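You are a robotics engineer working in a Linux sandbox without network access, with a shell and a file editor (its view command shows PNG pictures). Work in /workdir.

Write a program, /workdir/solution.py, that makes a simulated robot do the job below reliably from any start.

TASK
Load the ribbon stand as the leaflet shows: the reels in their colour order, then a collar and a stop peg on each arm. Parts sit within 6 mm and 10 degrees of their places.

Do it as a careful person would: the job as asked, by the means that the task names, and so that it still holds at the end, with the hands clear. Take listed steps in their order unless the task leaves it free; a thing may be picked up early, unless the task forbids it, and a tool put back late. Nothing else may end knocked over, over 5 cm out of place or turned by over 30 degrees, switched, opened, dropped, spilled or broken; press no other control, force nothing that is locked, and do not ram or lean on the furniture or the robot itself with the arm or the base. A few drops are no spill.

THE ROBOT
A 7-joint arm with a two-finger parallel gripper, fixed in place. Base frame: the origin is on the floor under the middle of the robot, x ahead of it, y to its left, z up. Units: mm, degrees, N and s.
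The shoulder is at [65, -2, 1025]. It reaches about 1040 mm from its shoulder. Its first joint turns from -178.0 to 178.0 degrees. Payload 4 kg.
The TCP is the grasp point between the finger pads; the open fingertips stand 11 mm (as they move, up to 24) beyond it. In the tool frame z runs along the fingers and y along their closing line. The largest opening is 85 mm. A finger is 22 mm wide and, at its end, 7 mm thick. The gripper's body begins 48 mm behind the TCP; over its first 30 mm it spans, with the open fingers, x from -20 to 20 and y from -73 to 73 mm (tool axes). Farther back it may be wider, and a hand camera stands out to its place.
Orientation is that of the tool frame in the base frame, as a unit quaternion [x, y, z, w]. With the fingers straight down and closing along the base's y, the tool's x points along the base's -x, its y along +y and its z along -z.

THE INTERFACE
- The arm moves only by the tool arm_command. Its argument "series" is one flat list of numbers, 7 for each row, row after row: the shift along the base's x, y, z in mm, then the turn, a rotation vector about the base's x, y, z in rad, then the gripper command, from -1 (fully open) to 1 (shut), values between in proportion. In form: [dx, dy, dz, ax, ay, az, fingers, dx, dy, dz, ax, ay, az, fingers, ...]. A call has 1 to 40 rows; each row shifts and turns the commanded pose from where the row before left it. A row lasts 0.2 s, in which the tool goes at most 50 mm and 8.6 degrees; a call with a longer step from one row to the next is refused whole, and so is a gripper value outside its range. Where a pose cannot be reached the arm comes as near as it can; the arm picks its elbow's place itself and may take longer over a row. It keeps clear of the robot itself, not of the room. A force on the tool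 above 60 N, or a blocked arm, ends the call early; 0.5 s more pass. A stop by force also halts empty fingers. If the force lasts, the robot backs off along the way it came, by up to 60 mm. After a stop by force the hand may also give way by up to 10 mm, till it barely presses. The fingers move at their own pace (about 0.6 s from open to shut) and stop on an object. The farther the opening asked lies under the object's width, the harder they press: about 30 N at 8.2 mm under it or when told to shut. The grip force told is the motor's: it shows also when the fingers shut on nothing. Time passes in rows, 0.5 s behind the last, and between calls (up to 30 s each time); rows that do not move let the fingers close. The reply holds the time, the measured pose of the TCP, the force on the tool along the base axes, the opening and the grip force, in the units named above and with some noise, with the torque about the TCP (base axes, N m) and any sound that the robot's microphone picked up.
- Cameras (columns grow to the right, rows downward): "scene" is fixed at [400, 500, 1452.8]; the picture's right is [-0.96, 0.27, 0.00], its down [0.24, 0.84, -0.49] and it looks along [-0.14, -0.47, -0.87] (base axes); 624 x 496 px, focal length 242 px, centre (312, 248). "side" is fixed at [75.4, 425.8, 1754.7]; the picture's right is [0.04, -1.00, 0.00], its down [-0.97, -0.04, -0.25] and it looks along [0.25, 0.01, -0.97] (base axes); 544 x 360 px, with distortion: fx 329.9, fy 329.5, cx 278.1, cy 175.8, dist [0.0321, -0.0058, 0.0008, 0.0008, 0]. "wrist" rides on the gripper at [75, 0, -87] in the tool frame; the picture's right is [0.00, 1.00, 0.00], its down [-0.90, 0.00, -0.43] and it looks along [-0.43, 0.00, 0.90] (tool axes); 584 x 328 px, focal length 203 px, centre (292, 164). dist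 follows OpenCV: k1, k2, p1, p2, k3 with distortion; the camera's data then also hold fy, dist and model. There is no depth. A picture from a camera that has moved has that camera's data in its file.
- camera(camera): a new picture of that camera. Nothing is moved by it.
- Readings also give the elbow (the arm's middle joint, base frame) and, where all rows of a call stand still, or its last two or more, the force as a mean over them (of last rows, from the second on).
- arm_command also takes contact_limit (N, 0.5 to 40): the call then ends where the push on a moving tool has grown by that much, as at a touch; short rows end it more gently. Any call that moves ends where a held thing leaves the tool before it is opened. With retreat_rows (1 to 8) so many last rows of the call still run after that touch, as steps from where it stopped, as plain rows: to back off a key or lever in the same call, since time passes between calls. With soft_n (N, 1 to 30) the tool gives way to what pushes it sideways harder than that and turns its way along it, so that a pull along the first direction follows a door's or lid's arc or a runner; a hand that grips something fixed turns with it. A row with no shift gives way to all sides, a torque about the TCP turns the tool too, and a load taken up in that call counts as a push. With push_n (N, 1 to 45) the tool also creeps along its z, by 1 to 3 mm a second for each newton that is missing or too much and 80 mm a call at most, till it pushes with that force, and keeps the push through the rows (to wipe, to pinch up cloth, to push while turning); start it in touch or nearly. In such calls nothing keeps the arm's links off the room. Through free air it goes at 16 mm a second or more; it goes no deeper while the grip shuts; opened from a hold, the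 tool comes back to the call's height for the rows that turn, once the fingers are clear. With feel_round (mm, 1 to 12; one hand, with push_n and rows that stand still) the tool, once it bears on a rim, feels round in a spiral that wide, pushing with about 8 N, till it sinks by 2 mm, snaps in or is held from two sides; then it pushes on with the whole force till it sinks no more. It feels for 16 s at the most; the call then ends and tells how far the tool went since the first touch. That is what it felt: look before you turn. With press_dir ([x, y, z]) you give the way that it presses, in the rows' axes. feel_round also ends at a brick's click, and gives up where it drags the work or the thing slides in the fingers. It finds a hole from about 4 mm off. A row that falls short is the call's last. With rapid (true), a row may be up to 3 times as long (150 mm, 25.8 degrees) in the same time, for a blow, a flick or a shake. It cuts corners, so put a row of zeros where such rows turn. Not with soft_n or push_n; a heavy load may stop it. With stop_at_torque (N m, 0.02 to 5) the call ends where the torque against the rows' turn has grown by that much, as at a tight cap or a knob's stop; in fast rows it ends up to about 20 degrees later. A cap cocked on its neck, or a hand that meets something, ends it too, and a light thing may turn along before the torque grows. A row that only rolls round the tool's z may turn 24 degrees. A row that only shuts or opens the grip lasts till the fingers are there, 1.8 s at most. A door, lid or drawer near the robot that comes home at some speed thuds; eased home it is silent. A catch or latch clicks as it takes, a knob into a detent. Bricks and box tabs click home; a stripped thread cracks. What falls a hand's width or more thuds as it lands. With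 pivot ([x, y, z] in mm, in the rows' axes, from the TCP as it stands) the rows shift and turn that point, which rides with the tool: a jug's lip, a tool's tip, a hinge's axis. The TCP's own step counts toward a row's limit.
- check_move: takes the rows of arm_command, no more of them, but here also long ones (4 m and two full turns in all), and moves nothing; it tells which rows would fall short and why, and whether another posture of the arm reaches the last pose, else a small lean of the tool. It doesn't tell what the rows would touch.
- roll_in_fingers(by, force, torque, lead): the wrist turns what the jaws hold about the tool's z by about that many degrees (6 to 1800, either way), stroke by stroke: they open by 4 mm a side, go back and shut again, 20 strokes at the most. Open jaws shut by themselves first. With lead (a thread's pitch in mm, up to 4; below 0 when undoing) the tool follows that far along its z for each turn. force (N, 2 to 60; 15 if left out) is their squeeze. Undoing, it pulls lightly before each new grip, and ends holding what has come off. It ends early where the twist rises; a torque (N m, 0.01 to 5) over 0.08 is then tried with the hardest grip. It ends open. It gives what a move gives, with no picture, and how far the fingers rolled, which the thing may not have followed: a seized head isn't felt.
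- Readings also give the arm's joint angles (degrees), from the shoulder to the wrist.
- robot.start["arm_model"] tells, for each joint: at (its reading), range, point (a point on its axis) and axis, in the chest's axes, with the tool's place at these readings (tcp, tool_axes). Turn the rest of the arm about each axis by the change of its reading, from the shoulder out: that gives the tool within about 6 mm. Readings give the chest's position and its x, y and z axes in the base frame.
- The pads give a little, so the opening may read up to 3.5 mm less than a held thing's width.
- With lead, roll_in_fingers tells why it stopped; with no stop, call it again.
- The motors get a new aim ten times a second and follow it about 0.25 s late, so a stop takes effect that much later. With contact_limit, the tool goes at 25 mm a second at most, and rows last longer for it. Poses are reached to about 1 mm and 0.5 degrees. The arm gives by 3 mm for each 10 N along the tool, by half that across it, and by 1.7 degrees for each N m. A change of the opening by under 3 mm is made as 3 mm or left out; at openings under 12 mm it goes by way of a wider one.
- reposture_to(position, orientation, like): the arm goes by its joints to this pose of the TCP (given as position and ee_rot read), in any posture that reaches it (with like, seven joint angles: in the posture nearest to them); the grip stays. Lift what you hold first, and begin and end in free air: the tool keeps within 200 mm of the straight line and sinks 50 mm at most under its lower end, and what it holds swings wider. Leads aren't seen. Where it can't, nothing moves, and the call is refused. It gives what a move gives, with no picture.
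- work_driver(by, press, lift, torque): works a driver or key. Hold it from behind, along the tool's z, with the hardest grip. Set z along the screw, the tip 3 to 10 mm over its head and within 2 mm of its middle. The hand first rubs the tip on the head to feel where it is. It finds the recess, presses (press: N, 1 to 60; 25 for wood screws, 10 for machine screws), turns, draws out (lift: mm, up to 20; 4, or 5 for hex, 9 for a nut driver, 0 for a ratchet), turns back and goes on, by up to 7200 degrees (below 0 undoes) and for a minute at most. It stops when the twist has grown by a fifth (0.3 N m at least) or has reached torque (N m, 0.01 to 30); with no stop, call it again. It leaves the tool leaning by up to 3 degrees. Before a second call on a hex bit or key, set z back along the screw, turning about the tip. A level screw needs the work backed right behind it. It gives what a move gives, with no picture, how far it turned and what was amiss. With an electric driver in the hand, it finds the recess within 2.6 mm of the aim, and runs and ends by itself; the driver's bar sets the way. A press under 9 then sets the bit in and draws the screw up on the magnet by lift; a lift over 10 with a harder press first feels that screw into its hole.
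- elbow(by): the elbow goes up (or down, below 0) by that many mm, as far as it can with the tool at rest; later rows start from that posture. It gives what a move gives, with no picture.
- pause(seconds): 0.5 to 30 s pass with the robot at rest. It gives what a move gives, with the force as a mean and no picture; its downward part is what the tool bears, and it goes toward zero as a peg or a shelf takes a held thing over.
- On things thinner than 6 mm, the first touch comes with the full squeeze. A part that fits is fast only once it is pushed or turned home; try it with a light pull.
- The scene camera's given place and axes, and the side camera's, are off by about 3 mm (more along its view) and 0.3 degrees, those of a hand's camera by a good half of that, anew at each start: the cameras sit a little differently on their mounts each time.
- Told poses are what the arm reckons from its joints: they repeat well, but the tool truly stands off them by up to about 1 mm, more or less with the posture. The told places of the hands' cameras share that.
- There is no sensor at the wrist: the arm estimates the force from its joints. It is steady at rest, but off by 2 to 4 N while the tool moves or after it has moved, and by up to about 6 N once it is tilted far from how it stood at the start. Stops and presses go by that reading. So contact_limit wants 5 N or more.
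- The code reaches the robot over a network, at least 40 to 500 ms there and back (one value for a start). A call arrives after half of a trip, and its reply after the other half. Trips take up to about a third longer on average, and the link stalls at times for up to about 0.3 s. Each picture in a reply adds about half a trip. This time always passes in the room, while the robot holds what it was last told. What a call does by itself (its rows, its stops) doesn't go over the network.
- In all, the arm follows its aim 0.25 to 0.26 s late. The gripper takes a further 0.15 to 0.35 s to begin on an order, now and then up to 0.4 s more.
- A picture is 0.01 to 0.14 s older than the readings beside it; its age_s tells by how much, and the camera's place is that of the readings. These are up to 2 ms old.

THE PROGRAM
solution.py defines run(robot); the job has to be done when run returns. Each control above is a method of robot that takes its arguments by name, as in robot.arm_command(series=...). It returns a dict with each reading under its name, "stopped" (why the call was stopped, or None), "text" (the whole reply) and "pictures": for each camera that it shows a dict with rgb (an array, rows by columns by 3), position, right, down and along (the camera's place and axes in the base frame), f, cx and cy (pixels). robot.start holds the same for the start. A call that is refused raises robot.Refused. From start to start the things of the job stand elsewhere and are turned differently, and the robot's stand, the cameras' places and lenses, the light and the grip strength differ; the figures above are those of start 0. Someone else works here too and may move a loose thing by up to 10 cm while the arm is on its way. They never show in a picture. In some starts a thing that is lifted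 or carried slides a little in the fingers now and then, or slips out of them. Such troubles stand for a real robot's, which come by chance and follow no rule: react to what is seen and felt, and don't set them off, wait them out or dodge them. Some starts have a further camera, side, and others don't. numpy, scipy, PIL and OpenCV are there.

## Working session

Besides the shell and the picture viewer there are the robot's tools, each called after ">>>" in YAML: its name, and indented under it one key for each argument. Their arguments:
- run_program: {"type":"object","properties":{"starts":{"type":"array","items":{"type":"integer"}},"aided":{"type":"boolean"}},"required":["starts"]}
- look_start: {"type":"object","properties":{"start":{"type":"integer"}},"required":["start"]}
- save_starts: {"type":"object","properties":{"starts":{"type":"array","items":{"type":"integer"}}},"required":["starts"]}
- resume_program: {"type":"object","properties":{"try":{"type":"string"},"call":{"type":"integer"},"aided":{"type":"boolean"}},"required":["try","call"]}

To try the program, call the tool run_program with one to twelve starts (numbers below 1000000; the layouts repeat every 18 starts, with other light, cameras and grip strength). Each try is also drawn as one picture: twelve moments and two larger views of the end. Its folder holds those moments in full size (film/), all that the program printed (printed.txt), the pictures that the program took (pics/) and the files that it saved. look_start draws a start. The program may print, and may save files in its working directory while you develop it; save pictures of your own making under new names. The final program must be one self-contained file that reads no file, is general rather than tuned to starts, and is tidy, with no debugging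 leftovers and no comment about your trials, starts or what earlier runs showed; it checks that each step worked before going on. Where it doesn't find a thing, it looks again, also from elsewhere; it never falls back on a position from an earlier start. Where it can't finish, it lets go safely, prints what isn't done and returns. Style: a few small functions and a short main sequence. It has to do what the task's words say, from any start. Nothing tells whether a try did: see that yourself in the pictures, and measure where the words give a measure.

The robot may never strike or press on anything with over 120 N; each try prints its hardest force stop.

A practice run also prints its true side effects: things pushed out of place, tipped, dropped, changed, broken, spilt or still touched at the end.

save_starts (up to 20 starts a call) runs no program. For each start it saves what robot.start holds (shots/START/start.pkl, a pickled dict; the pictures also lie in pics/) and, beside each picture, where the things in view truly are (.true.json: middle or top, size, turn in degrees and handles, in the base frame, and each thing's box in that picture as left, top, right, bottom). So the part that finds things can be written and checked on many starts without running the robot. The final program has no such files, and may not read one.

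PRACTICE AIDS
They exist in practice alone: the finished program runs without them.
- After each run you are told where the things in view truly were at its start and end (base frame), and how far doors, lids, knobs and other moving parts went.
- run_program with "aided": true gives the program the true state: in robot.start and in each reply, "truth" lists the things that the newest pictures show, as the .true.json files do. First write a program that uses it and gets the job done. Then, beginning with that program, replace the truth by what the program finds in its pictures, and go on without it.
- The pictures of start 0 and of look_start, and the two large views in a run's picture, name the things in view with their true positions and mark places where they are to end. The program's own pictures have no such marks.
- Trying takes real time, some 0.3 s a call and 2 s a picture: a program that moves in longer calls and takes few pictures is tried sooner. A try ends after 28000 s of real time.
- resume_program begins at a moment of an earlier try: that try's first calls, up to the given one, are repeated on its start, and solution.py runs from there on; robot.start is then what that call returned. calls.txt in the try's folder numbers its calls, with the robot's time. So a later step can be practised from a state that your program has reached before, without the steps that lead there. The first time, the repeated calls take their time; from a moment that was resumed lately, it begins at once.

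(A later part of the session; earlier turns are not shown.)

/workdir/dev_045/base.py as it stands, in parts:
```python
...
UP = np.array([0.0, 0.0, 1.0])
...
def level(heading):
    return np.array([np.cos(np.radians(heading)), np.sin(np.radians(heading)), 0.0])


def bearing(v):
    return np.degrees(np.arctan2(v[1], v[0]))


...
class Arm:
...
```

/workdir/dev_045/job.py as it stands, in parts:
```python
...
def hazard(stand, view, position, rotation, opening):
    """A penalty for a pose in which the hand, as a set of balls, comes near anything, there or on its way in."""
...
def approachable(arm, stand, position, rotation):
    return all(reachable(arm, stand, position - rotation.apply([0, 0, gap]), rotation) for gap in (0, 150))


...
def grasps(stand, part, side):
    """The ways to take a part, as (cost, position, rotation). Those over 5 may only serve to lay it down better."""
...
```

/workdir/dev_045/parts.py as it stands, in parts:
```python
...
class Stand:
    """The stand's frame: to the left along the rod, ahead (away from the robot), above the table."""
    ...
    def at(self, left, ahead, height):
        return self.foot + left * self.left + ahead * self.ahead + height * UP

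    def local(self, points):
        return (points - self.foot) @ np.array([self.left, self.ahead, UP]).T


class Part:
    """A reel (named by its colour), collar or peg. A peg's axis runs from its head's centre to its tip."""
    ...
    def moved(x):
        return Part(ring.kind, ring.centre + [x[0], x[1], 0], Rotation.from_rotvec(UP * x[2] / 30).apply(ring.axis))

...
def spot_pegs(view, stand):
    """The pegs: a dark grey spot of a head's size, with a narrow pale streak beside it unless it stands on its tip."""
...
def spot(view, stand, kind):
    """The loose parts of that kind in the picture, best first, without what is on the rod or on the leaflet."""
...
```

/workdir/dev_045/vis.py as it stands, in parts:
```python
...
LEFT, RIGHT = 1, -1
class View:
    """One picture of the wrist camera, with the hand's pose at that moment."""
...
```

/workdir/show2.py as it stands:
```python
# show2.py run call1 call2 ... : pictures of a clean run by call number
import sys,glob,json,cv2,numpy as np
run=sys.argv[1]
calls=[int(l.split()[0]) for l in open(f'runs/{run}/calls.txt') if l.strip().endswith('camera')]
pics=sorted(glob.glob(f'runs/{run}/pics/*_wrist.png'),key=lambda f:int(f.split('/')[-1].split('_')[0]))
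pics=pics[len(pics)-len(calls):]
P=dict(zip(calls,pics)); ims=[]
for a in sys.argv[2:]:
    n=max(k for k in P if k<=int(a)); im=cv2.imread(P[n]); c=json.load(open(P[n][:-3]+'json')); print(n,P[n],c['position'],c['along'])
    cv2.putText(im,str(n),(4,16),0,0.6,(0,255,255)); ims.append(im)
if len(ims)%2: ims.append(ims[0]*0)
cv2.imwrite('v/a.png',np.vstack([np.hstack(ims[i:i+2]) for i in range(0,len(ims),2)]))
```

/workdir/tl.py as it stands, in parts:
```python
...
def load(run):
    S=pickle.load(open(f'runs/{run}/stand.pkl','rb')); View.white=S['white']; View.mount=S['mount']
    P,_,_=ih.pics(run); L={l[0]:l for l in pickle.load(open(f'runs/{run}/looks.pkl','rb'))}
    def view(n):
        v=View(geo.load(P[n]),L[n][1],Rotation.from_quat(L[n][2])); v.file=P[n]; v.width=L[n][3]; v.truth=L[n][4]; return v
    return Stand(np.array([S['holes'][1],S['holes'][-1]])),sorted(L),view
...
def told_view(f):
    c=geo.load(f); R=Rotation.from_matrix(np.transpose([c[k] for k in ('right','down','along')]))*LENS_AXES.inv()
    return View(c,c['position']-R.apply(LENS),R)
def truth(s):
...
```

>>> run_program:
  starts: [613008,613009,613010,613011,613012,613013,613014,613015,613016,613017,613018,613019]
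  aided: false

```text
start 613008: the program ran to its end; ended at 918 s after 470 calls; force stops 0; side effects: none; picture: runs/045_start613008/film.png
truly, at the start (base frame, mm): narrow ribbon reel middle [226.0, 499.0, 763.0], turned 130.0 degrees; narrow ribbon reel middle [443.0, 283.0, 763.0], turned 130.0 degrees; narrow ribbon reel middle [267.0, 458.0, 763.0], turned 130.0 degrees; narrow ribbon reel middle [484.0, 242.0, 763.0], turned 130.0 degrees; narrow ribbon reel middle [185.0, 540.0, 763.0], turned 130.0 degrees; narrow ribbon reel middle [402.0, 324.0, 763.0], turned 130.0 degrees; wooden collar middle [144.0, 581.0, 754.0], turned -49.0 degrees; stop peg middle [219.0, 417.0, 737.0], turned 17.0 degrees; wooden collar middle [525.0, 201.0, 754.0], turned -49.0 degrees; stop peg middle [582.0, 234.0, 737.0], turned 8.0 degrees
truly, at the end (base frame, mm): narrow ribbon reel middle [431.0, 527.0, 838.0], turned 45.0 degrees; narrow ribbon reel middle [413.0, 546.0, 838.0], turned 45.0 degrees; narrow ribbon reel middle [395.0, 564.0, 838.0], turned 45.0 degrees; narrow ribbon reel middle [471.0, 488.0, 838.0], turned 45.0 degrees; narrow ribbon reel middle [489.0, 470.0, 838.0], turned 45.0 degrees; narrow ribbon reel middle [508.0, 451.0, 838.0], turned -135.0 degrees; wooden collar middle [380.0, 578.0, 838.0], turned 45.0 degrees; stop peg middle [368.0, 591.0, 844.0], turned 84.0 degrees; wooden collar middle [522.0, 437.0, 838.0], turned 45.0 degrees; stop peg middle [534.0, 424.0, 844.0], turned -173.0 degrees
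truly, parts that move: light switch rocker turns from -7 (shut) to 7 (open) degrees: 7 at the start, 7 to 7 on the way, 7 at the end

start 613009: the program ran to its end; ended at 821 s after 407 calls; force stops 0; side effects: none; picture: runs/045_start613009/film.png
truly, at the start (base frame, mm): narrow ribbon reel middle [368.0, 429.0, 763.0], turned 130.0 degrees; narrow ribbon reel middle [584.0, 212.0, 763.0], turned 130.0 degrees; narrow ribbon reel middle [409.0, 387.0, 763.0], turned 130.0 degrees; narrow ribbon reel middle [625.0, 171.0, 763.0], turned 130.0 degrees; narrow ribbon reel middle [327.0, 470.0, 763.0], turned 130.0 degrees; narrow ribbon reel middle [543.0, 253.0, 763.0], turned 130.0 degrees; wooden collar middle [286.0, 511.0, 754.0], turned -49.0 degrees; stop peg middle [479.0, 189.0, 737.0], turned 168.0 degrees; wooden collar middle [666.0, 130.0, 754.0], turned -49.0 degrees; stop peg middle [468.0, 469.0, 737.0], turned 11.0 degrees
truly, at the end (base frame, mm): narrow ribbon reel middle [573.0, 457.0, 838.0], turned 45.0 degrees; narrow ribbon reel middle [554.0, 475.0, 838.0], turned 45.0 degrees; narrow ribbon reel middle [536.0, 494.0, 838.0], turned 45.0 degrees; narrow ribbon reel middle [612.0, 417.0, 838.0], turned 45.0 degrees; narrow ribbon reel middle [631.0, 399.0, 838.0], turned 45.0 degrees; narrow ribbon reel middle [649.0, 380.0, 838.0], turned -135.0 degrees; wooden collar middle [522.0, 508.0, 838.0], turned 45.0 degrees; stop peg middle [676.0, 353.0, 844.0], turned -169.0 degrees; wooden collar middle [663.0, 366.0, 838.0], turned 45.0 degrees; stop peg middle [509.0, 521.0, 844.0], turned 95.0 degrees
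truly, parts that move: light switch rocker turns from -7 (shut) to 7 (open) degrees: 7 at the start, 7 to 7 on the way, 7 at the end

start 613010: the program ran to its end; ended at 932 s after 434 calls; force stops 0; side effects: none; picture: runs/045_start613010/film.png
truly, at the start (base frame, mm): narrow ribbon reel middle [262.0, 535.0, 763.0], turned 130.0 degrees; narrow ribbon reel middle [478.0, 318.0, 763.0], turned 130.0 degrees; narrow ribbon reel middle [303.0, 494.0, 763.0], turned 130.0 degrees; narrow ribbon reel middle [519.0, 277.0, 763.0], turned 130.0 degrees; narrow ribbon reel middle [221.0, 576.0, 763.0], turned 130.0 degrees; narrow ribbon reel middle [437.0, 359.0, 763.0], turned 130.0 degrees; wooden collar middle [180.0, 617.0, 754.0], turned -49.0 degrees; stop peg middle [467.0, 455.0, 737.0], turned -154.0 degrees; wooden collar middle [560.0, 236.0, 754.0], turned -49.0 degrees; stop peg middle [118.0, 567.0, 737.0], turned -79.0 degrees
truly, at the end (base frame, mm): narrow ribbon reel middle [467.0, 563.0, 838.0], turned 45.0 degrees; narrow ribbon reel middle [448.0, 581.0, 838.0], turned 45.0 degrees; narrow ribbon reel middle [430.0, 600.0, 838.0], turned 45.0 degrees; narrow ribbon reel middle [506.0, 523.0, 838.0], turned 45.0 degrees; narrow ribbon reel middle [525.0, 505.0, 838.0], turned 45.0 degrees; narrow ribbon reel middle [543.0, 487.0, 838.0], turned 45.0 degrees; wooden collar middle [416.0, 614.0, 838.0], turned 45.0 degrees; stop peg middle [571.0, 460.0, 844.0], turned -125.0 degrees; wooden collar middle [557.0, 472.0, 838.0], turned 45.0 degrees; stop peg middle [403.0, 627.0, 844.0], turned 64.0 degrees
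truly, parts that move: light switch rocker turns from -7 (shut) to 7 (open) degrees: 7 at the start, 7 to 7 on the way, 7 at the end

start 613011: the program ran to its end; ended at 823 s after 431 calls; force stops 0; side effects: none; picture: runs/045_start613011/film.png
truly, at the start (base frame, mm): narrow ribbon reel middle [262.0, 464.0, 763.0], turned 130.0 degrees; narrow ribbon reel middle [478.0, 247.0, 763.0], turned 130.0 degrees; narrow ribbon reel middle [303.0, 423.0, 763.0], turned 130.0 degrees; narrow ribbon reel middle [519.0, 206.0, 763.0], turned 130.0 degrees; narrow ribbon reel middle [221.0, 505.0, 763.0], turned 130.0 degrees; narrow ribbon reel middle [437.0, 288.0, 763.0], turned 130.0 degrees; wooden collar middle [180.0, 546.0, 754.0], turned -49.0 degrees; stop peg middle [384.0, 241.0, 737.0], turned 80.0 degrees; wooden collar middle [560.0, 165.0, 754.0], turned -49.0 degrees; stop peg middle [342.0, 523.0, 737.0], turned -179.0 degrees
truly, at the end (base frame, mm): narrow ribbon reel middle [467.0, 492.0, 838.0], turned 45.0 degrees; narrow ribbon reel middle [448.0, 510.0, 838.0], turned 45.0 degrees; narrow ribbon reel middle [430.0, 529.0, 838.0], turned 45.0 degrees; narrow ribbon reel middle [506.0, 453.0, 838.0], turned 45.0 degrees; narrow ribbon reel middle [525.0, 434.0, 838.0], turned 45.0 degrees; narrow ribbon reel middle [543.0, 416.0, 838.0], turned 45.0 degrees; wooden collar middle [416.0, 543.0, 838.0], turned 45.0 degrees; stop peg middle [570.0, 389.0, 844.0], turned 145.0 degrees; wooden collar middle [557.0, 402.0, 838.0], turned 45.0 degrees; stop peg middle [402.0, 556.0, 844.0], turned 78.0 degrees
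truly, parts that move: light switch rocker turns from -7 (shut) to 7 (open) degrees: 7 at the start, 7 to 7 on the way, 7 at the end

start 613012: the program ran to its end; ended at 146 s after 102 calls; force stops 0; side effects: none; picture: runs/045_start613012/film.png
truly, at the start (base frame, mm): narrow ribbon reel middle [368.0, 429.0, 763.0], turned 130.0 degrees; narrow ribbon reel middle [584.0, 212.0, 763.0], turned 130.0 degrees; narrow ribbon reel middle [409.0, 387.0, 763.0], turned 130.0 degrees; narrow ribbon reel middle [625.0, 171.0, 763.0], turned 130.0 degrees; narrow ribbon reel middle [327.0, 470.0, 763.0], turned 130.0 degrees; narrow ribbon reel middle [543.0, 253.0, 763.0], turned 130.0 degrees; wooden collar middle [286.0, 511.0, 754.0], turned -49.0 degrees; stop peg middle [414.0, 618.0, 737.0], turned -168.0 degrees; wooden collar middle [666.0, 130.0, 754.0], turned -49.0 degrees; stop peg middle [563.0, 95.0, 737.0], turned -80.0 degrees
truly, at the end (base frame, mm): narrow ribbon reel middle [368.0, 429.0, 763.0], turned 130.0 degrees; narrow ribbon reel middle [584.0, 212.0, 763.0], turned 130.0 degrees; narrow ribbon reel middle [409.0, 387.0, 763.0], turned 130.0 degrees; narrow ribbon reel middle [625.0, 171.0, 763.0], turned 130.0 degrees; narrow ribbon reel middle [327.0, 470.0, 763.0], turned 130.0 degrees; narrow ribbon reel middle [543.0, 253.0, 763.0], turned 130.0 degrees; wooden collar middle [286.0, 511.0, 754.0], turned -49.0 degrees; stop peg middle [414.0, 618.0, 737.0], turned -168.0 degrees; wooden collar middle [666.0, 130.0, 754.0], turned -49.0 degrees; stop peg middle [563.0, 95.0, 737.0], turned -80.0 degrees
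Stopped: the stand is not found
Not done: blue on the right arm
Not done: red on the left arm
Not done: pink on the right arm
Not done: yellow on the left arm
Not done: purple on the right arm
Not done: green on the left arm
Not done: collar on the right arm
Not done: collar on the left arm
Not done: peg on the right arm
Not done: peg on the left arm

start 613013: the program ran to its end; ended at 977 s after 492 calls; force stops 0; side effects: none; picture: runs/045_start613013/film.png
truly, at the start (base frame, mm): narrow ribbon reel middle [297.0, 429.0, 763.0], turned 130.0 degrees; narrow ribbon reel middle [513.0, 212.0, 763.0], turned 130.0 degrees; narrow ribbon reel middle [338.0, 387.0, 763.0], turned 130.0 degrees; narrow ribbon reel middle [554.0, 171.0, 763.0], turned 130.0 degrees; narrow ribbon reel middle [256.0, 470.0, 763.0], turned 130.0 degrees; narrow ribbon reel middle [472.0, 253.0, 763.0], turned 130.0 degrees; wooden collar middle [215.0, 511.0, 754.0], turned -49.0 degrees; stop peg middle [256.0, 373.0, 737.0], turned -36.0 degrees; wooden collar middle [595.0, 130.0, 754.0], turned -49.0 degrees; stop peg middle [738.0, 183.0, 737.0], turned 58.0 degrees
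truly, at the end (base frame, mm): narrow ribbon reel middle [502.0, 457.0, 838.0], turned 45.0 degrees; narrow ribbon reel middle [484.0, 475.0, 838.0], turned 45.0 degrees; narrow ribbon reel middle [465.0, 494.0, 838.0], turned -135.0 degrees; narrow ribbon reel middle [542.0, 417.0, 838.0], turned 45.0 degrees; narrow ribbon reel middle [560.0, 399.0, 838.0], turned 45.0 degrees; narrow ribbon reel middle [578.0, 380.0, 838.0], turned 45.0 degrees; wooden collar middle [451.0, 508.0, 838.0], turned 45.0 degrees; stop peg middle [438.0, 520.0, 844.0], turned 102.0 degrees; wooden collar middle [593.0, 366.0, 838.0], turned 45.0 degrees; stop peg middle [605.0, 353.0, 844.0], turned 169.0 degrees
truly, parts that move: light switch rocker turns from -7 (shut) to 7 (open) degrees: 7 at the start, 7 to 7 on the way, 7 at the end

start 613014: the program ran to its end; ended at 1548 s after 692 calls; force stops 0; side effects: none; picture: runs/045_start613014/film.png
truly, at the start (base frame, mm): narrow ribbon reel middle [191.0, 393.0, 763.0], turned 130.0 degrees; narrow ribbon reel middle [407.0, 177.0, 763.0], turned 130.0 degrees; narrow ribbon reel middle [232.0, 352.0, 763.0], turned 130.0 degrees; narrow ribbon reel middle [448.0, 136.0, 763.0], turned 130.0 degrees; narrow ribbon reel middle [150.0, 434.0, 763.0], turned 130.0 degrees; narrow ribbon reel middle [366.0, 218.0, 763.0], turned 130.0 degrees; wooden collar middle [109.0, 475.0, 754.0], turned -49.0 degrees; stop peg middle [355.0, 290.0, 737.0], turned -32.0 degrees; wooden collar middle [489.0, 95.0, 754.0], turned -49.0 degrees; stop peg middle [304.0, 461.0, 737.0], turned 134.0 degrees
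truly, at the end (base frame, mm): narrow ribbon reel middle [396.0, 421.0, 838.0], turned 45.0 degrees; narrow ribbon reel middle [378.0, 440.0, 838.0], turned 45.0 degrees; narrow ribbon reel middle [359.0, 458.0, 838.0], turned 45.0 degrees; narrow ribbon reel middle [436.0, 382.0, 838.0], turned -135.0 degrees; narrow ribbon reel middle [454.0, 363.0, 838.0], turned -135.0 degrees; narrow ribbon reel middle [472.0, 345.0, 838.0], turned -135.0 degrees; wooden collar middle [345.0, 472.0, 838.0], turned 45.0 degrees; stop peg middle [499.0, 318.0, 844.0], turned 169.0 degrees; wooden collar middle [487.0, 331.0, 838.0], turned -135.0 degrees; stop peg middle [394.0, 483.0, 737.0], turned -49.0 degrees; leaflet middle [619.0, 550.0, 863.0], turned -39.0 degrees
truly, parts that move: light switch rocker turns from -7 (shut) to 7 (open) degrees: 7 at the start, 7 to 7 on the way, 7 at the end
Stopped: no peg in sight
Not done: peg on the left arm

start 613015: the program ran to its end; ended at 1033 s after 532 calls; force stops 0; side effects: none; picture: runs/045_start613015/film.png
truly, at the start (base frame, mm): narrow ribbon reel middle [368.0, 429.0, 763.0], turned 130.0 degrees; narrow ribbon reel middle [584.0, 212.0, 763.0], turned 130.0 degrees; narrow ribbon reel middle [409.0, 387.0, 763.0], turned 130.0 degrees; narrow ribbon reel middle [625.0, 171.0, 763.0], turned 130.0 degrees; narrow ribbon reel middle [327.0, 470.0, 763.0], turned 130.0 degrees; narrow ribbon reel middle [543.0, 253.0, 763.0], turned 130.0 degrees; wooden collar middle [286.0, 511.0, 754.0], turned -45.0 degrees; stop peg middle [503.0, 173.0, 737.0], turned -92.0 degrees; wooden collar middle [666.0, 130.0, 754.0], turned -49.0 degrees; stop peg middle [280.0, 612.0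, 737.0], turned 82.0 degrees
truly, at the end (base frame, mm): narrow ribbon reel middle [573.0, 457.0, 838.0], turned 45.0 degrees; narrow ribbon reel middle [554.0, 475.0, 838.0], turned 45.0 degrees; narrow ribbon reel middle [536.0, 494.0, 838.0], turned 45.0 degrees; narrow ribbon reel middle [612.0, 417.0, 838.0], turned 45.0 degrees; narrow ribbon reel middle [631.0, 399.0, 838.0], turned 45.0 degrees; narrow ribbon reel middle [649.0, 380.0, 838.0], turned 45.0 degrees; wooden collar middle [522.0, 508.0, 838.0], turned 45.0 degrees; stop peg middle [676.0, 353.0, 844.0], turned 169.0 degrees; wooden collar middle [663.0, 366.0, 838.0], turned 45.0 degrees; stop peg middle [510.0, 521.0, 844.0], turned 170.0 degrees
truly, parts that move: light switch rocker turns from -7 (shut) to 7 (open) degrees: 7 at the start, 7 to 7 on the way, 7 at the end

start 613016: the program ran to its end; ended at 980 s after 505 calls; force stops 0; side effects: none; picture: runs/045_start613016/film.png
truly, at the start (base frame, mm): narrow ribbon reel middle [262.0, 322.0, 763.0], turned 130.0 degrees; narrow ribbon reel middle [478.0, 106.0, 763.0], turned 130.0 degrees; narrow ribbon reel middle [303.0, 281.0, 763.0], turned 130.0 degrees; narrow ribbon reel middle [519.0, 65.0, 763.0], turned 130.0 degrees; narrow ribbon reel middle [221.0, 363.0, 763.0], turned 130.0 degrees; narrow ribbon reel middle [437.0, 147.0, 763.0], turned 130.0 degrees; wooden collar middle [180.0, 404.0, 754.0], turned -49.0 degrees; stop peg middle [382.0, 275.0, 737.0], turned 85.0 degrees; wooden collar middle [560.0, 24.0, 754.0], turned -49.0 degrees; stop peg middle [498.0, -34.0, 737.0], turned -159.0 degrees; leaflet middle [678.0, 384.0, 863.0], turned -49.0 degrees
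truly, at the end (base frame, mm): narrow ribbon reel middle [466.0, 350.0, 838.0], turned 45.0 degrees; narrow ribbon reel middle [448.0, 369.0, 838.0], turned 45.0 degrees; narrow ribbon reel middle [430.0, 388.0, 838.0], turned 45.0 degrees; narrow ribbon reel middle [506.0, 311.0, 838.0], turned -135.0 degrees; narrow ribbon reel middle [525.0, 293.0, 838.0], turned 45.0 degrees; narrow ribbon reel middle [543.0, 274.0, 838.0], turned 45.0 degrees; wooden collar middle [416.0, 402.0, 838.0], turned 45.0 degrees; stop peg middle [403.0, 414.0, 844.0], turned 78.0 degrees; wooden collar middle [557.0, 260.0, 838.0], turned 45.0 degrees; stop peg middle [570.0, 248.0, 844.0], turned -169.0 degrees
truly, parts that move: light switch rocker turns from -7 (shut) to 7 (open) degrees: 7 at the start, 7 to 7 on the way, 7 at the end

start 613017: the program ran to its end; ended at 996 s after 436 calls; force stops 0; side effects: none; picture: runs/045_start613017/film.png
truly, at the start (base frame, mm): narrow ribbon reel middle [297.0, 499.0, 763.0], turned 130.0 degrees; narrow ribbon reel middle [513.0, 283.0, 763.0], turned 130.0 degrees; narrow ribbon reel middle [338.0, 458.0, 763.0], turned 130.0 degrees; narrow ribbon reel middle [554.0, 242.0, 763.0], turned 130.0 degrees; narrow ribbon reel middle [256.0, 540.0, 763.0], turned 130.0 degrees; narrow ribbon reel middle [472.0, 324.0, 763.0], turned 130.0 degrees; wooden collar middle [215.0, 581.0, 754.0], turned -49.0 degrees; stop peg middle [380.0, 568.0, 737.0], turned 108.0 degrees; wooden collar middle [595.0, 201.0, 754.0], turned -49.0 degrees; stop peg middle [197.0, 488.0, 737.0], turned -152.0 degrees
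truly, at the end (base frame, mm): narrow ribbon reel middle [502.0, 528.0, 838.0], turned 45.0 degrees; narrow ribbon reel middle [484.0, 546.0, 838.0], turned 45.0 degrees; narrow ribbon reel middle [465.0, 564.0, 838.0], turned 45.0 degrees; narrow ribbon reel middle [542.0, 488.0, 838.0], turned 45.0 degrees; narrow ribbon reel middle [560.0, 469.0, 838.0], turned 45.0 degrees; narrow ribbon reel middle [578.0, 451.0, 838.0], turned 45.0 degrees; wooden collar middle [451.0, 578.0, 838.0], turned 45.0 degrees; stop peg middle [605.0, 424.0, 844.0], turned -166.0 degrees; wooden collar middle [593.0, 437.0, 838.0], turned 45.0 degrees; stop peg middle [438.0, 591.0, 844.0], turned 73.0 degrees
truly, parts that move: light switch rocker turns from -7 (shut) to 7 (open) degrees: 7 at the start, 7 to 7 on the way, 7 at the end

start 613018: the program ran to its end; ended at 992 s after 499 calls; force stops 0; side effects: none; picture: runs/045_start613018/film.png
truly, at the start (base frame, mm): narrow ribbon reel middle [297.0, 570.0, 763.0], turned 130.0 degrees; narrow ribbon reel middle [513.0, 354.0, 763.0], turned 130.0 degrees; narrow ribbon reel middle [338.0, 529.0, 763.0], turned 130.0 degrees; narrow ribbon reel middle [554.0, 313.0, 763.0], turned 130.0 degrees; narrow ribbon reel middle [256.0, 611.0, 763.0], turned 130.0 degrees; narrow ribbon reel middle [472.0, 395.0, 763.0], turned 130.0 degrees; wooden collar middle [215.0, 652.0, 754.0], turned -49.0 degrees; stop peg middle [509.0, 263.0, 737.0], turned 79.0 degrees; wooden collar middle [595.0, 272.0, 754.0], turned -49.0 degrees; stop peg middle [628.0, 401.0, 737.0], turned 85.0 degrees; waxed holder block middle [723.0, 129.0, 746.0], turned 43.0 degrees; waxed holder block middle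 [778.0, 75.0, 746.0], turned 45.0 degrees
truly, at the end (base frame, mm): narrow ribbon reel middle [502.0, 598.0, 838.0], turned 45.0 degrees; narrow ribbon reel middle [484.0, 616.0, 838.0], turned 45.0 degrees; narrow ribbon reel middle [465.0, 635.0, 838.0], turned 45.0 degrees; narrow ribbon reel middle [542.0, 559.0, 838.0], turned 45.0 degrees; narrow ribbon reel middle [560.0, 540.0, 838.0], turned 45.0 degrees; narrow ribbon reel middle [578.0, 522.0, 838.0], turned 45.0 degrees; wooden collar middle [451.0, 649.0, 838.0], turned 45.0 degrees; stop peg middle [438.0, 662.0, 844.0], turned 101.0 degrees; wooden collar middle [593.0, 508.0, 838.0], turned 45.0 degrees; stop peg middle [605.0, 495.0, 844.0], turned -146.0 degrees
truly, parts that move: light switch rocker turns from -7 (shut) to 7 (open) degrees: 7 at the start, 7 to 7 on the way, 7 at the end

start 613019: the program ran to its end; ended at 765 s after 409 calls; force stops 0; side effects: none; picture: runs/045_start613019/film.png
truly, at the start (base frame, mm): narrow ribbon reel middle [297.0, 358.0, 763.0], turned 130.0 degrees; narrow ribbon reel middle [513.0, 141.0, 763.0], turned 130.0 degrees; narrow ribbon reel middle [338.0, 317.0, 763.0], turned 130.0 degrees; narrow ribbon reel middle [554.0, 100.0, 763.0], turned 130.0 degrees; narrow ribbon reel middle [256.0, 399.0, 763.0], turned 130.0 degrees; narrow ribbon reel middle [472.0, 182.0, 763.0], turned 130.0 degrees; wooden collar middle [215.0, 440.0, 754.0], turned -49.0 degrees; stop peg middle [488.0, 47.0, 737.0], turned -99.0 degrees; wooden collar middle [595.0, 59.0, 754.0], turned -49.0 degrees; stop peg middle [417.0, 341.0, 737.0], turned 22.0 degrees
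truly, at the end (base frame, mm): narrow ribbon reel middle [502.0, 386.0, 838.0], turned 45.0 degrees; narrow ribbon reel middle [484.0, 404.0, 838.0], turned 45.0 degrees; narrow ribbon reel middle [465.0, 423.0, 838.0], turned 45.0 degrees; narrow ribbon reel middle [542.0, 346.0, 838.0], turned 45.0 degrees; narrow ribbon reel middle [560.0, 328.0, 838.0], turned 45.0 degrees; narrow ribbon reel middle [578.0, 310.0, 838.0], turned 45.0 degrees; wooden collar middle [451.0, 437.0, 838.0], turned 45.0 degrees; stop peg middle [605.0, 284.0, 844.0], turned 146.0 degrees; wooden collar middle [593.0, 296.0, 838.0], turned 45.0 degrees; stop peg middle [438.0, 450.0, 844.0], turned 99.0 degrees
truly, parts that move: light switch rocker turns from -7 (shut) to 7 (open) degrees: 7 at the start, 7 to 7 on the way, 7 at the end
```

```bash
cd /workdir && python3 show2.py 045_start613012 3 6 9 12 15 18 && grep -c camera runs/045_start613012/calls.txt; cat geo.py | head -30
```

```text
3 runs/045_start613012/pics/004_wrist.png [413.0, 246.9, 1229.5] [0.1795, 0.1204, -0.9764]
6 runs/045_start613012/pics/008_wrist.png [491.1, -1.1, 1229.4] [0.2151, 0.0033, -0.9766]
9 runs/045_start613012/pics/012_wrist.png [208.6, 403.0, 1228.9] [0.0704, 0.2059, -0.9761]
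9 runs/045_start613012/pics/012_wrist.png [208.6, 403.0, 1228.9] [0.0704, 0.2059, -0.9761]
14 runs/045_start613012/pics/022_wrist.png [503.0, 309.6, 1228.9] [0.1769, 0.1245, -0.9763]
17 runs/045_start613012/pics/026_wrist.png [600.5, -0.2, 1228.5] [0.2171, -0.0007, -0.9762]
28
import numpy as np, json, cv2, pickle
from PIL import Image
def load(path):
    c=json.load(open(path.replace('.png','.json')))
    for k in ('position','right','down','along'): c[k]=np.array(c[k],float)
    c['rgb']=np.array(Image.open(path).convert('RGB'))
    return c
def axes(c):
    M=np.array([c['right'],c['down'],c['along']],float)
    u,_,v=np.linalg.svd(M); return u@v
def proj(c,P):
    q=(np.asarray(P,float)-c['position'])@axes(c).T
    x=q[...,0]/q[...,2]; y=q[...,1]/q[...,2]
    if 'dist' in c:
        k1,k2,p1,p2,k3=c['dist']; r=x*x+y*y; s=1+k1*r+k2*r*r+k3*r**3
        x,y=x*s+2*p1*x*y+p2*(r+2*x*x), y*s+p1*(r+2*y*y)+2*p2*x*y
    return np.stack([c['cx']+c['f']*x,c['cy']+c.get('fy',c['f'])*y],-1)
def ray(c,uv):
    uv=np.array(uv,float)
    x=(uv[0]-c['cx'])/c['f']; y=(uv[1]-c['cy'])/c.get('fy',c['f'])
    if 'dist' in c:
        K=np.array([[c['f'],0,c['cx']],[0,c['fy'],c['cy']],[0,0,1]])
        x,y=cv2.undistortPoints(uv.reshape(1,1,2),K,np.array(c['dist'],float)).ravel()
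    d=np.array([x,y,1])@axes(c); return d/np.linalg.norm(d)
def onz(c,uv,z):
    d=ray(c,uv); return c['position']+d*(z-c['position'][2])/d[2]
def tri(obs):
    A=np.zeros((3,3));b=np.zeros(3)
    for c,uv in obs:
        d=ray(c,uv);M=np.eye(3)-np.outer(d,d);A+=M;b+=M@c['position']
```

View /workdir/v/a.png

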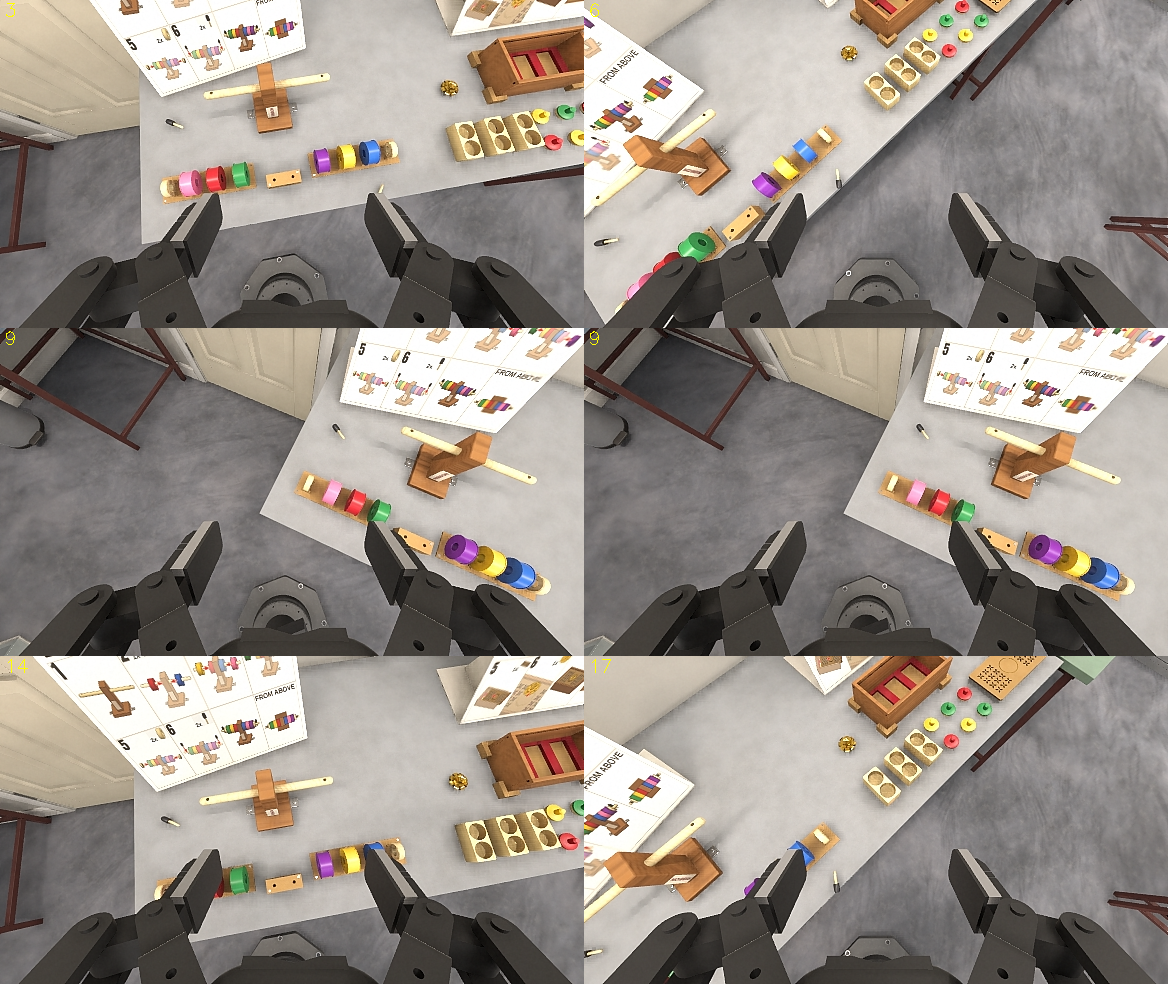

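```bash
cd /workdir && ls shots | wc -l && cat > expo.py <<'E'
from tl import *
import os
rows=[]
for d in sorted(glob.glob('runs/0[234]*_start*')):
    f=sorted(glob.glob(d+'/pics/*_wrist.png'),key=lambda f:int(f.split('/')[-1].split('_')[0]))
    if len(f)<4 or any(d.endswith('start'+r[0]) for r in rows): continue
    rgb=geo.load(f[1])['rgb'].astype(np.float32)
    light=rgb[rgb.sum(2)>np.percentile(rgb.sum(2),60)]
    rows.append((d.split('start')[1],d[5:8],np.median(light,0),(rgb.min(2)>=250).mean()))
rows.sort(key=lambda r:-r[2].max())
print(len(rows))
for r in rows[:10]+rows[-5:]: print(*r[:3],'%.3f'%r[3])
E
python3 expo.py; python3 - <<'E'
import sys; sys.argv=['']
from tl import *
v=told_view('runs/045_start613012/pics/004_wrist.png'); print(View.white, v.bright)
raw=v.picture['rgb']
for x in (220,235,300,315):
    y0=int(95-(x-205)*18/125)
    print(x,[tuple(raw[y,x].tolist()) for y in range(y0-5,y0+6,1)])
    print('  hs',[(int(v.hsv[0][y,x]),round(float(v.hsv[1][y,x]),2)) for y in range(y0-5,y0+6,1)])
E
```

```text
36
116
613012 045 [206. 199. 191.] 0.052
17 020 [205. 200. 201.] 0.083
91 029 [192. 188. 193.] 0.050
112 031 [191. 181. 175.] 0.000
75 025 [189. 186. 177.] 0.004
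117 031 [187. 188. 181.] 0.001
67 024 [185. 185. 185.] 0.004
58 022 [184. 175. 169.] 0.000
105 030 [183. 177. 177.] 0.000
70 024 [181. 181. 177.] 0.017
116 031 [124. 122. 116.] 0.000
104 030 [122. 119. 119.] 0.000
72 025 [121. 121. 120.] 0.000
57 022 [119. 114. 107.] 0.000
64 024 [115. 117. 114.] 0.000
[1.03 1.   0.97] 195.17523
220 [(204, 195, 187), (199, 189, 177), (204, 195, 170), (255, 255, 217), (255, 255, 210), (255, 254, 207), (255, 254, 204), (254, 251, 194), (255, 250, 188), (247, 228, 170), (176, 155, 115)]
  hs [(29, 0.03), (42, 0.06), (57, 0.09), (70, 0.12), (71, 0.14), (70, 0.16), (68, 0.17), (65, 0.2), (59, 0.22), (50, 0.25), (43, 0.24)]
235 [(195, 188, 177), (194, 184, 164), (235, 224, 186), (255, 252, 202), (255, 254, 205), (255, 255, 208), (255, 255, 204), (255, 253, 196), (255, 245, 186), (242, 223, 171), (197, 177, 145)]
  hs [(44, 0.04), (49, 0.09), (56, 0.14), (65, 0.16), (69, 0.16), (70, 0.16), (69, 0.17), (65, 0.19), (58, 0.21), (49, 0.23), (41, 0.19)]
300 [(202, 195, 175), (251, 245, 214), (255, 253, 217), (255, 255, 221), (255, 255, 225), (255, 255, 219), (255, 255, 209), (255, 255, 202), (248, 233, 185), (196, 182, 153), (189, 179, 165)]
  hs [(57, 0.07), (64, 0.09), (71, 0.1), (75, 0.1), (77, 0.1), (74, 0.12), (71, 0.15), (65, 0.17), (53, 0.19), (46, 0.16), (40, 0.08)]
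315 [(194, 189, 165), (255, 253, 214), (255, 255, 218), (255, 255, 225), (255, 255, 225), (255, 255, 220), (255, 255, 206), (255, 251, 196), (216, 200, 156), (202, 190, 167), (202, 194, 184)]
  hs [(63, 0.09), (69, 0.12), (74, 0.11), (77, 0.1), (77, 0.1), (73, 0.12), (68, 0.16), (61, 0.18), (50, 0.19), (44, 0.13), (40, 0.05)]
```

```bash
cd /workdir && cat > retries.py <<'E'
import glob,sys
for d in sorted(glob.glob(f'runs/{sys.argv[1]}*')):
    L=[l.split() for l in open(d+'/calls.txt')]
    L=[l for l in L if l and l[0].isdigit()]
    k=[l[-1] for l in L]+['camera']
    out=[]
    for i,x in enumerate(k):
        if x=='pause' and k[i+1]!='camera':
            back=next(j for j in range(i,-1,-1) if k[j]=='camera'); fwd=next(j for j in range(i,len(k)) if k[j]=='camera')
            out.append(f'{L[i][0]}({i-back},{fwd-i})')
    print(d.split('start')[1],len(L),' '.join(out[:12]), '|', open(d+'/printed.txt').read()[:30].strip())
E
python3 retries.py 045_start613014; python3 show2.py 045_start613014 380 400 420 440 > /dev/null; cp runs/045_start613014/film.png v/b.png; python3 - <<'E'
import cv2,glob,json,numpy as np
P=sorted(glob.glob('/workdir/runs/045_start613014/pics/*_wrist.png'),key=lambda f:int(f.split('/')[-1].split('_')[0]))
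o=np.array([416,401.5,730]); M=np.array([[-.707,.707,0],[.707,.707,0],[0,0,1]])
print([(f.split('/')[-1][:3],(M@(np.array(json.load(open(f[:-3]+'json'))['position'])-o)).round().astype(int).tolist()) for f in P[-42:-12]])
E
```

```text
613014 692 297(6,15) 372(5,7) 387(8,5) 400(8,5) 413(8,5) 436(5,11) 441(10,6) 459(1,6) 480(1,7) 495(8,5) 508(8,5) 521(8,5) | Stopped: no peg in sight
Not d
[('322', [0, -219, 469]), ('334', [-57, -205, 263]), ('336', [-58, -206, 182]), ('359', [-170, -198, 470]), ('372', [-269, -152, 247]), ('374', [-228, -112, 190]), ('404', [0, -219, 469]), ('415', [223, -195, 178]), ('418', [222, -141, 113]), ('430', [-169, -199, 470]), ('444', [171, -198, 470]), ('458', [0, -119, 470]), ('471', [-280, -98, 470]), ('483', [-225, -166, 140]), ('485', [-185, -125, 85]), ('502', [-201, 21, 470]), ('513', [152, -180, 141]), ('521', [200, 21, 470]), ('533', [28, 131, 262]), ('536', [19, 119, 182]), ('544', [0, -219, 470]), ('557', [-170, -199, 470]), ('571', [171, -199, 470]), ('584', [-1, -119, 470]), ('597', [-8, -121, 274]), ('604', [-280, -99, 470]), ('616', [-201, -188, 142]), ('618', [-165, -143, 86]), ('630', [280, -99, 470]), ('642', [311, -13, 164])]
```

```bash
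cd /workdir && cat > show3.py <<'E'
# show3.py run picno ... : wrist pictures by file number
import sys,cv2,numpy as np
ims=[]
for a in sys.argv[2:]:
    im=cv2.imread(f'runs/{sys.argv[1]}/pics/{int(a):03d}_wrist.png'); cv2.putText(im,a,(4,16),0,0.6,(0,255,255)); ims.append(im)
if len(ims)%2: ims.append(ims[0]*0)
cv2.imwrite('v/a.png',np.vstack([np.hstack(ims[i:i+2]) for i in range(0,len(ims),2)]))
E
python3 show3.py 045_start613014 418 430 502 521 533 536
```

```text
(no output)
```

View /workdir/v/a.png

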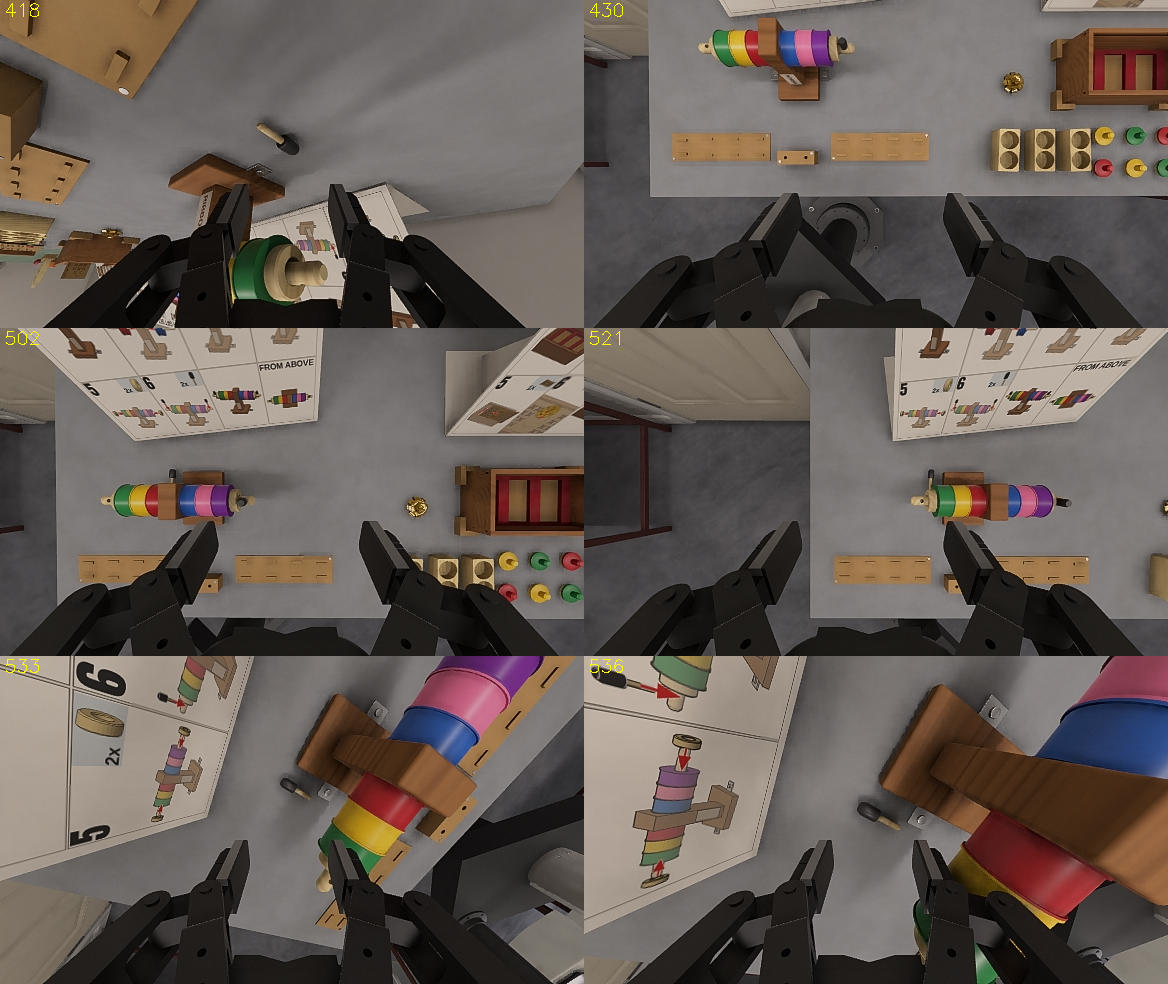

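```bash
cd /workdir && cat > an.py <<'E'
from tl import *
exec(open('dev/job.py').read())
run='045_start613014'
V=lambda n: told_view(f'runs/{run}/pics/{n:03d}_wrist.png')
V(4)
st=Stand(np.array([[332.3,485.2,846.8],[499.2,318.3,846.8]]))
class R: start=pickle.load(open('shots/0/start.pkl','rb'))
arm=Arm(R)
print(R.start['chest position'])
for n in (418,430,444,458,471,502,521,533,536):
    v=V(n); print(n,[(st.local(p.centre).round().tolist(),round(bearing(p.axis)),round(p.axis[2]),round(p.misfit,2)) for p in spot(v,st,'peg')], '| raw',[(st.local(p.centre).round().tolist(),round(p.misfit,2)) for p in spot_pegs(v,st) if np.linalg.norm(p.centre[:2]-[394,483])<40])
v=V(521); peg=Part('peg',np.array([394,483,737.])-13*level(-49+90)*(-1),-level(-49+90))
print('true head',st.local(peg.centre),st.local(peg.centre+peg.axis*37))
rows=[]
for c,p,r in grasps(st,peg,LEFT):
    h=hazard(st,v,p,r,26); lb=20*max(0,-r.apply(UP)@st.ahead-0.3)
    rows.append((c+h+lb,c,h,lb,r.as_euler('ZXY',degrees=True).round(),p,r))
rows.sort(key=lambda r:r[0])
for r in rows[:12]: print(np.round(r[:4],1),r[4],approachable(arm,st,*r[5:]))
E
python3 an.py
```

```text
[-0.1, -0.1, 1024.8]
418 [([123.0, -26.0, 7.0], -130, 0, np.float32(0.47))] | raw []
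430 [] | raw []
444 [([39.0, 12.0, 7.0], 20, 0, np.float32(2.1))] | raw []
458 [] | raw []
471 [([-61.0, -1.0, 7.0], 90, 0, np.float32(0.79)), ([-49.0, -5.0, 7.0], 60, 0, np.float32(1.68)), ([-37.0, -182.0, 7.0], 140, 0, np.float32(1.96))] | raw [([93.0, 24.0, 7.0], np.float32(1.45))]
502 [([-55.0, -33.0, 7.0], 170, 0, np.float32(2.63))] | raw []
521 [([70.0, 57.0, 7.0], -150, 0, np.float32(0.45)), ([-58.0, -123.0, 7.0], -70, 0, np.float32(0.99)), ([55.0, 43.0, 7.0], -10, 0, np.float32(1.05)), ([31.0, 42.0, 7.0], -90, 0, np.float32(1.74))] | raw [([70.0, 57.0, 7.0], np.float32(0.45)), ([55.0, 43.0, 7.0], np.float32(1.05))]
533 [([67.0, 57.0, 7.0], -150, 0, np.float32(0.59)), ([63.0, 48.0, 7.0], -169, 0, np.float32(1.18)), ([11.0, 65.0, 7.0], 157, 0, np.float32(2.02))] | raw [([67.0, 57.0, 7.0], np.float32(0.59)), ([63.0, 48.0, 7.0], np.float32(1.18))]
536 [([66.0, 50.0, 7.0], -160, 0, np.float32(0.77)), ([14.0, 65.0, 7.0], 160, 0, np.float32(1.95)), ([-17.0, 65.0, 7.0], -70, 0, np.float32(2.36))] | raw [([66.0, 50.0, 7.0], np.float32(0.77))]
true head [71.93 55.04  7.  ] [74.51 18.13  7.  ]
[66.1  9.  56.3  0.8] [-139.    0.  160.] False
[68.  12.3 54.6  1.1] [-139.   10.  160.] False
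[70.2 14.  56.2  0. ] [-164.    0.  160.] False
[70.8 17.3 53.5  0. ] [-114.   10.  160.] False
[71.  12.3 58.1  0.6] [-139.  -10.  160.] False
[72.7 14.  58.3  0.4] [-114.    0.  160.] False
[76.8 21.3 54.6  1. ] [176.  10. 160.] False
[78.3 17.3 59.4  1.6] [-164.   10.  160.] False
[84.5 18.  66.5  0. ] [-94.   0. 160.] False
[86.  17.3 67.1  1.6] [-114.  -10.  160.] False
[87.1 22.8 63.5  0.8] [-94.  10. 145.] False
[87.9 21.3 65.3  1.3] [-94. -10. 160.] False
```

```bash
cd /workdir && cat > zone.py <<'E'
from tl import *
exec(open('dev/job.py').read())
class R: start=pickle.load(open('shots/0/start.pkl','rb'))
arm=Arm(R)
class Blank:
    rings=[]; hsv=[None]*3
    def sample(s,i,p): return np.zeros(p.shape[:-1])
def best(st,peg,side):
    v=Blank(); rows=[]
    for c,p,r in grasps(st,peg,side): rows.append((c+hazard(st,v,p,r,26)+20*max(0,-r.apply(UP)@st.ahead-0.3),p,r))
    rows.sort(key=lambda r:r[0])
    for c,p,r in rows:
        if c>300: break
        if approachable(arm,st,p,r): return c
    return 999
if __name__=='__main__':
  if len(sys.argv)<2:
    for s in range(18):
        T,st=truth(s); print(s,(-st.local(arm.shoulder)[:2]).round(),[st.local(p.centre)[:2].round().tolist() for p in T if p.kind=='peg'])
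  for s in sys.argv[1:]:
    T,st=truth(int(s)); print('layout',s,(-st.local(arm.shoulder)[:2]).round())
    for ahead in (70,45,20,0):
        print(ahead,' | '.join(' '.join('%3d'%best(st,Part('peg',st.at(left,ahead,7),level(45+a)),LEFT) for a in (0,45,90,135)) for left in (78,110,145)))
E
python3 zone.py; time python3 zone.py 6
```

```text
0 [ 82. 637.] [[89.0, -235.0], [-296.0, -110.0]]
1 [-68. 687.] [[-88.0, -246.0], [100.0, -74.0]]
2 [ 82. 687.] [[-36.0, -73.0], [285.0, -256.0]]
3 [ 32. 637.] [[-102.0, -230.0], [148.0, -58.0]]
4 [-68. 687.] [[265.0, 8.0], [-213.0, -274.0]]
5 [-17. 637.] [[141.0, -247.0], [-345.0, -25.0]]
6 [ 33. 537.] [[-39.0, -136.0], [121.0, -25.0]]
7 [-68. 687.] [[-114.0, -260.0], [334.0, -91.0]]
8 [-68. 537.] [[25.0, -106.0], [-254.0, -246.0]]
9 [ 33. 687.] [[137.0, -47.0], [228.0, -241.0]]
10 [ 83. 737.] [[-225.0, -226.0], [-211.0, -43.0]]
11 [-68. 587.] [[-191.0, -258.0], [44.0, -98.0]]
12 [-18. 687.] [[277.0, -76.0], [-249.0, -134.0]]
13 [-18. 687.] [[-183.0, -260.0], [-43.0, -96.0]]
14 [ 32. 587.] [[-20.0, -222.0], [-200.0, -254.0]]
15 [ 33. 687.] [[130.0, -104.0], [290.0, -92.0]]
16 [-18. 687.] [[-6.0, -128.0], [-91.0, -236.0]]
17 [ 32. 637.] [[-10.0, -118.0], [-125.0, -233.0]]
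layout 6 [ 33. 537.]
70  62  46  37  46 |  60  38  29  30 |  35  35  26  24
45 106 169  73 104 |  72  34  25  15 |  20  25  16  14
20 999 147  62  41 |  39  23  14  15 |  16  22  13  10
0 124 999  28  15 |  20  23  14  11 |  15  22  13  10
real	0m3.932s
user	0m4.079s
sys	0m0.035s
```

```bash
cd /workdir && python3 zone.py 0 1 9 10; grep -h "NEW PLACE.*peg" runs/02[2-9]*/log.txt runs/031*/log.txt | wc -l; python3 - <<'E'
# how often and how far were pegs moved by the other person (first seen away from their start before any grip)
import glob,re,sys
sys.argv=['']
from tl import *
n=0; moved=[]
for f in sorted(glob.glob('runs/02[2-59]*/log.txt')+glob.glob('runs/031*/log.txt')):
    s=int(f.split('start')[1].split('/')[0]); T,st=truth(s); n+=1
    home=[st.local(p.centre+13*p.axis) for p in T if p.kind=='peg']; held=False
    for l in open(f):
        if 'picked peg' in l: held=True
        if 'pegged' in l and 'False' in l and '(1,)' in l and held=='done': held=False
        if 'release at' in l and held is True and float(re.findall(r'[-\d.]+',l.split('release at')[1])[2])>130: held='done'
        m=re.search(r'NEW PLACE stop peg \[(.*?)\]',l)
        if m and not held:
            p=np.array(m[1].split(),float); d=min(np.linalg.norm((p-h)[:2]) for h in home)
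            if d>5: moved.append((s,round(d),p[:2].round().tolist()))
print(n,len(moved),moved)
E
```

```text
layout 0 [ 82. 637.]
70 186 999 999 999 |  65 286  43  32 |  37  72  36  25
45 999 999 999 297 |  72 999  30  15 |  24 284  23  14
20 999 999 132  41 |  39 999  24  15 |  16  81  18  10
0 124 999  28  15 |  20 218  16  11 |  14  23  18  10
layout 1 [-68. 687.]
70 291 999  47 999 |  65 999  35  32 |  37  72  36  24
45 999 999  73 104 |  72 999  26  15 |  24 284  22  14
20 999 999  62  41 |  39 999  19  15 |  16  45  15  10
0 124 999  28  15 |  20 110  16  11 |  14  23  15  10
layout 9 [ 33. 687.]
70 293 999 999 999 |  65 999  43  32 |  37 123  39  25
45 999 999 999 297 |  72 999  30  15 |  24 284  23  14
20 999 999 132  41 |  39 999  24  15 |  16  81  18  10
0 124 999  28  15 |  20 218  16  11 |  14  23  18  10
layout 10 [ 83. 737.]
70 999 999 999 999 | 999 999 999 999 |  84 999 999  28
45 999 999 999 297 | 290 999 290  15 |  24 109  27  18
20 999 999 132  41 |  63 999  24  15 |  16  29  23  14
0 124 999  28  15 |  19  55  20  11 |  14  23  20  11
247
60 12 [(52, 182, [185.0, -92.0]), (56, 110, [-138.0, -12.0]), (63, 114, [255.0, -39.0]), (78, 8, [117.0, -32.0]), (78, 14, [113.0, -26.0]), (78, 23, [101.0, -27.0]), (78, 28, [94.0, -32.0]), (78, 35, [87.0, -30.0]), (93, 29, [-63.0, -246.0]), (97, 90, [261.0, -129.0]), (97, 94, [254.0, -123.0]), (98, 64, [94.0, -93.0])]
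```

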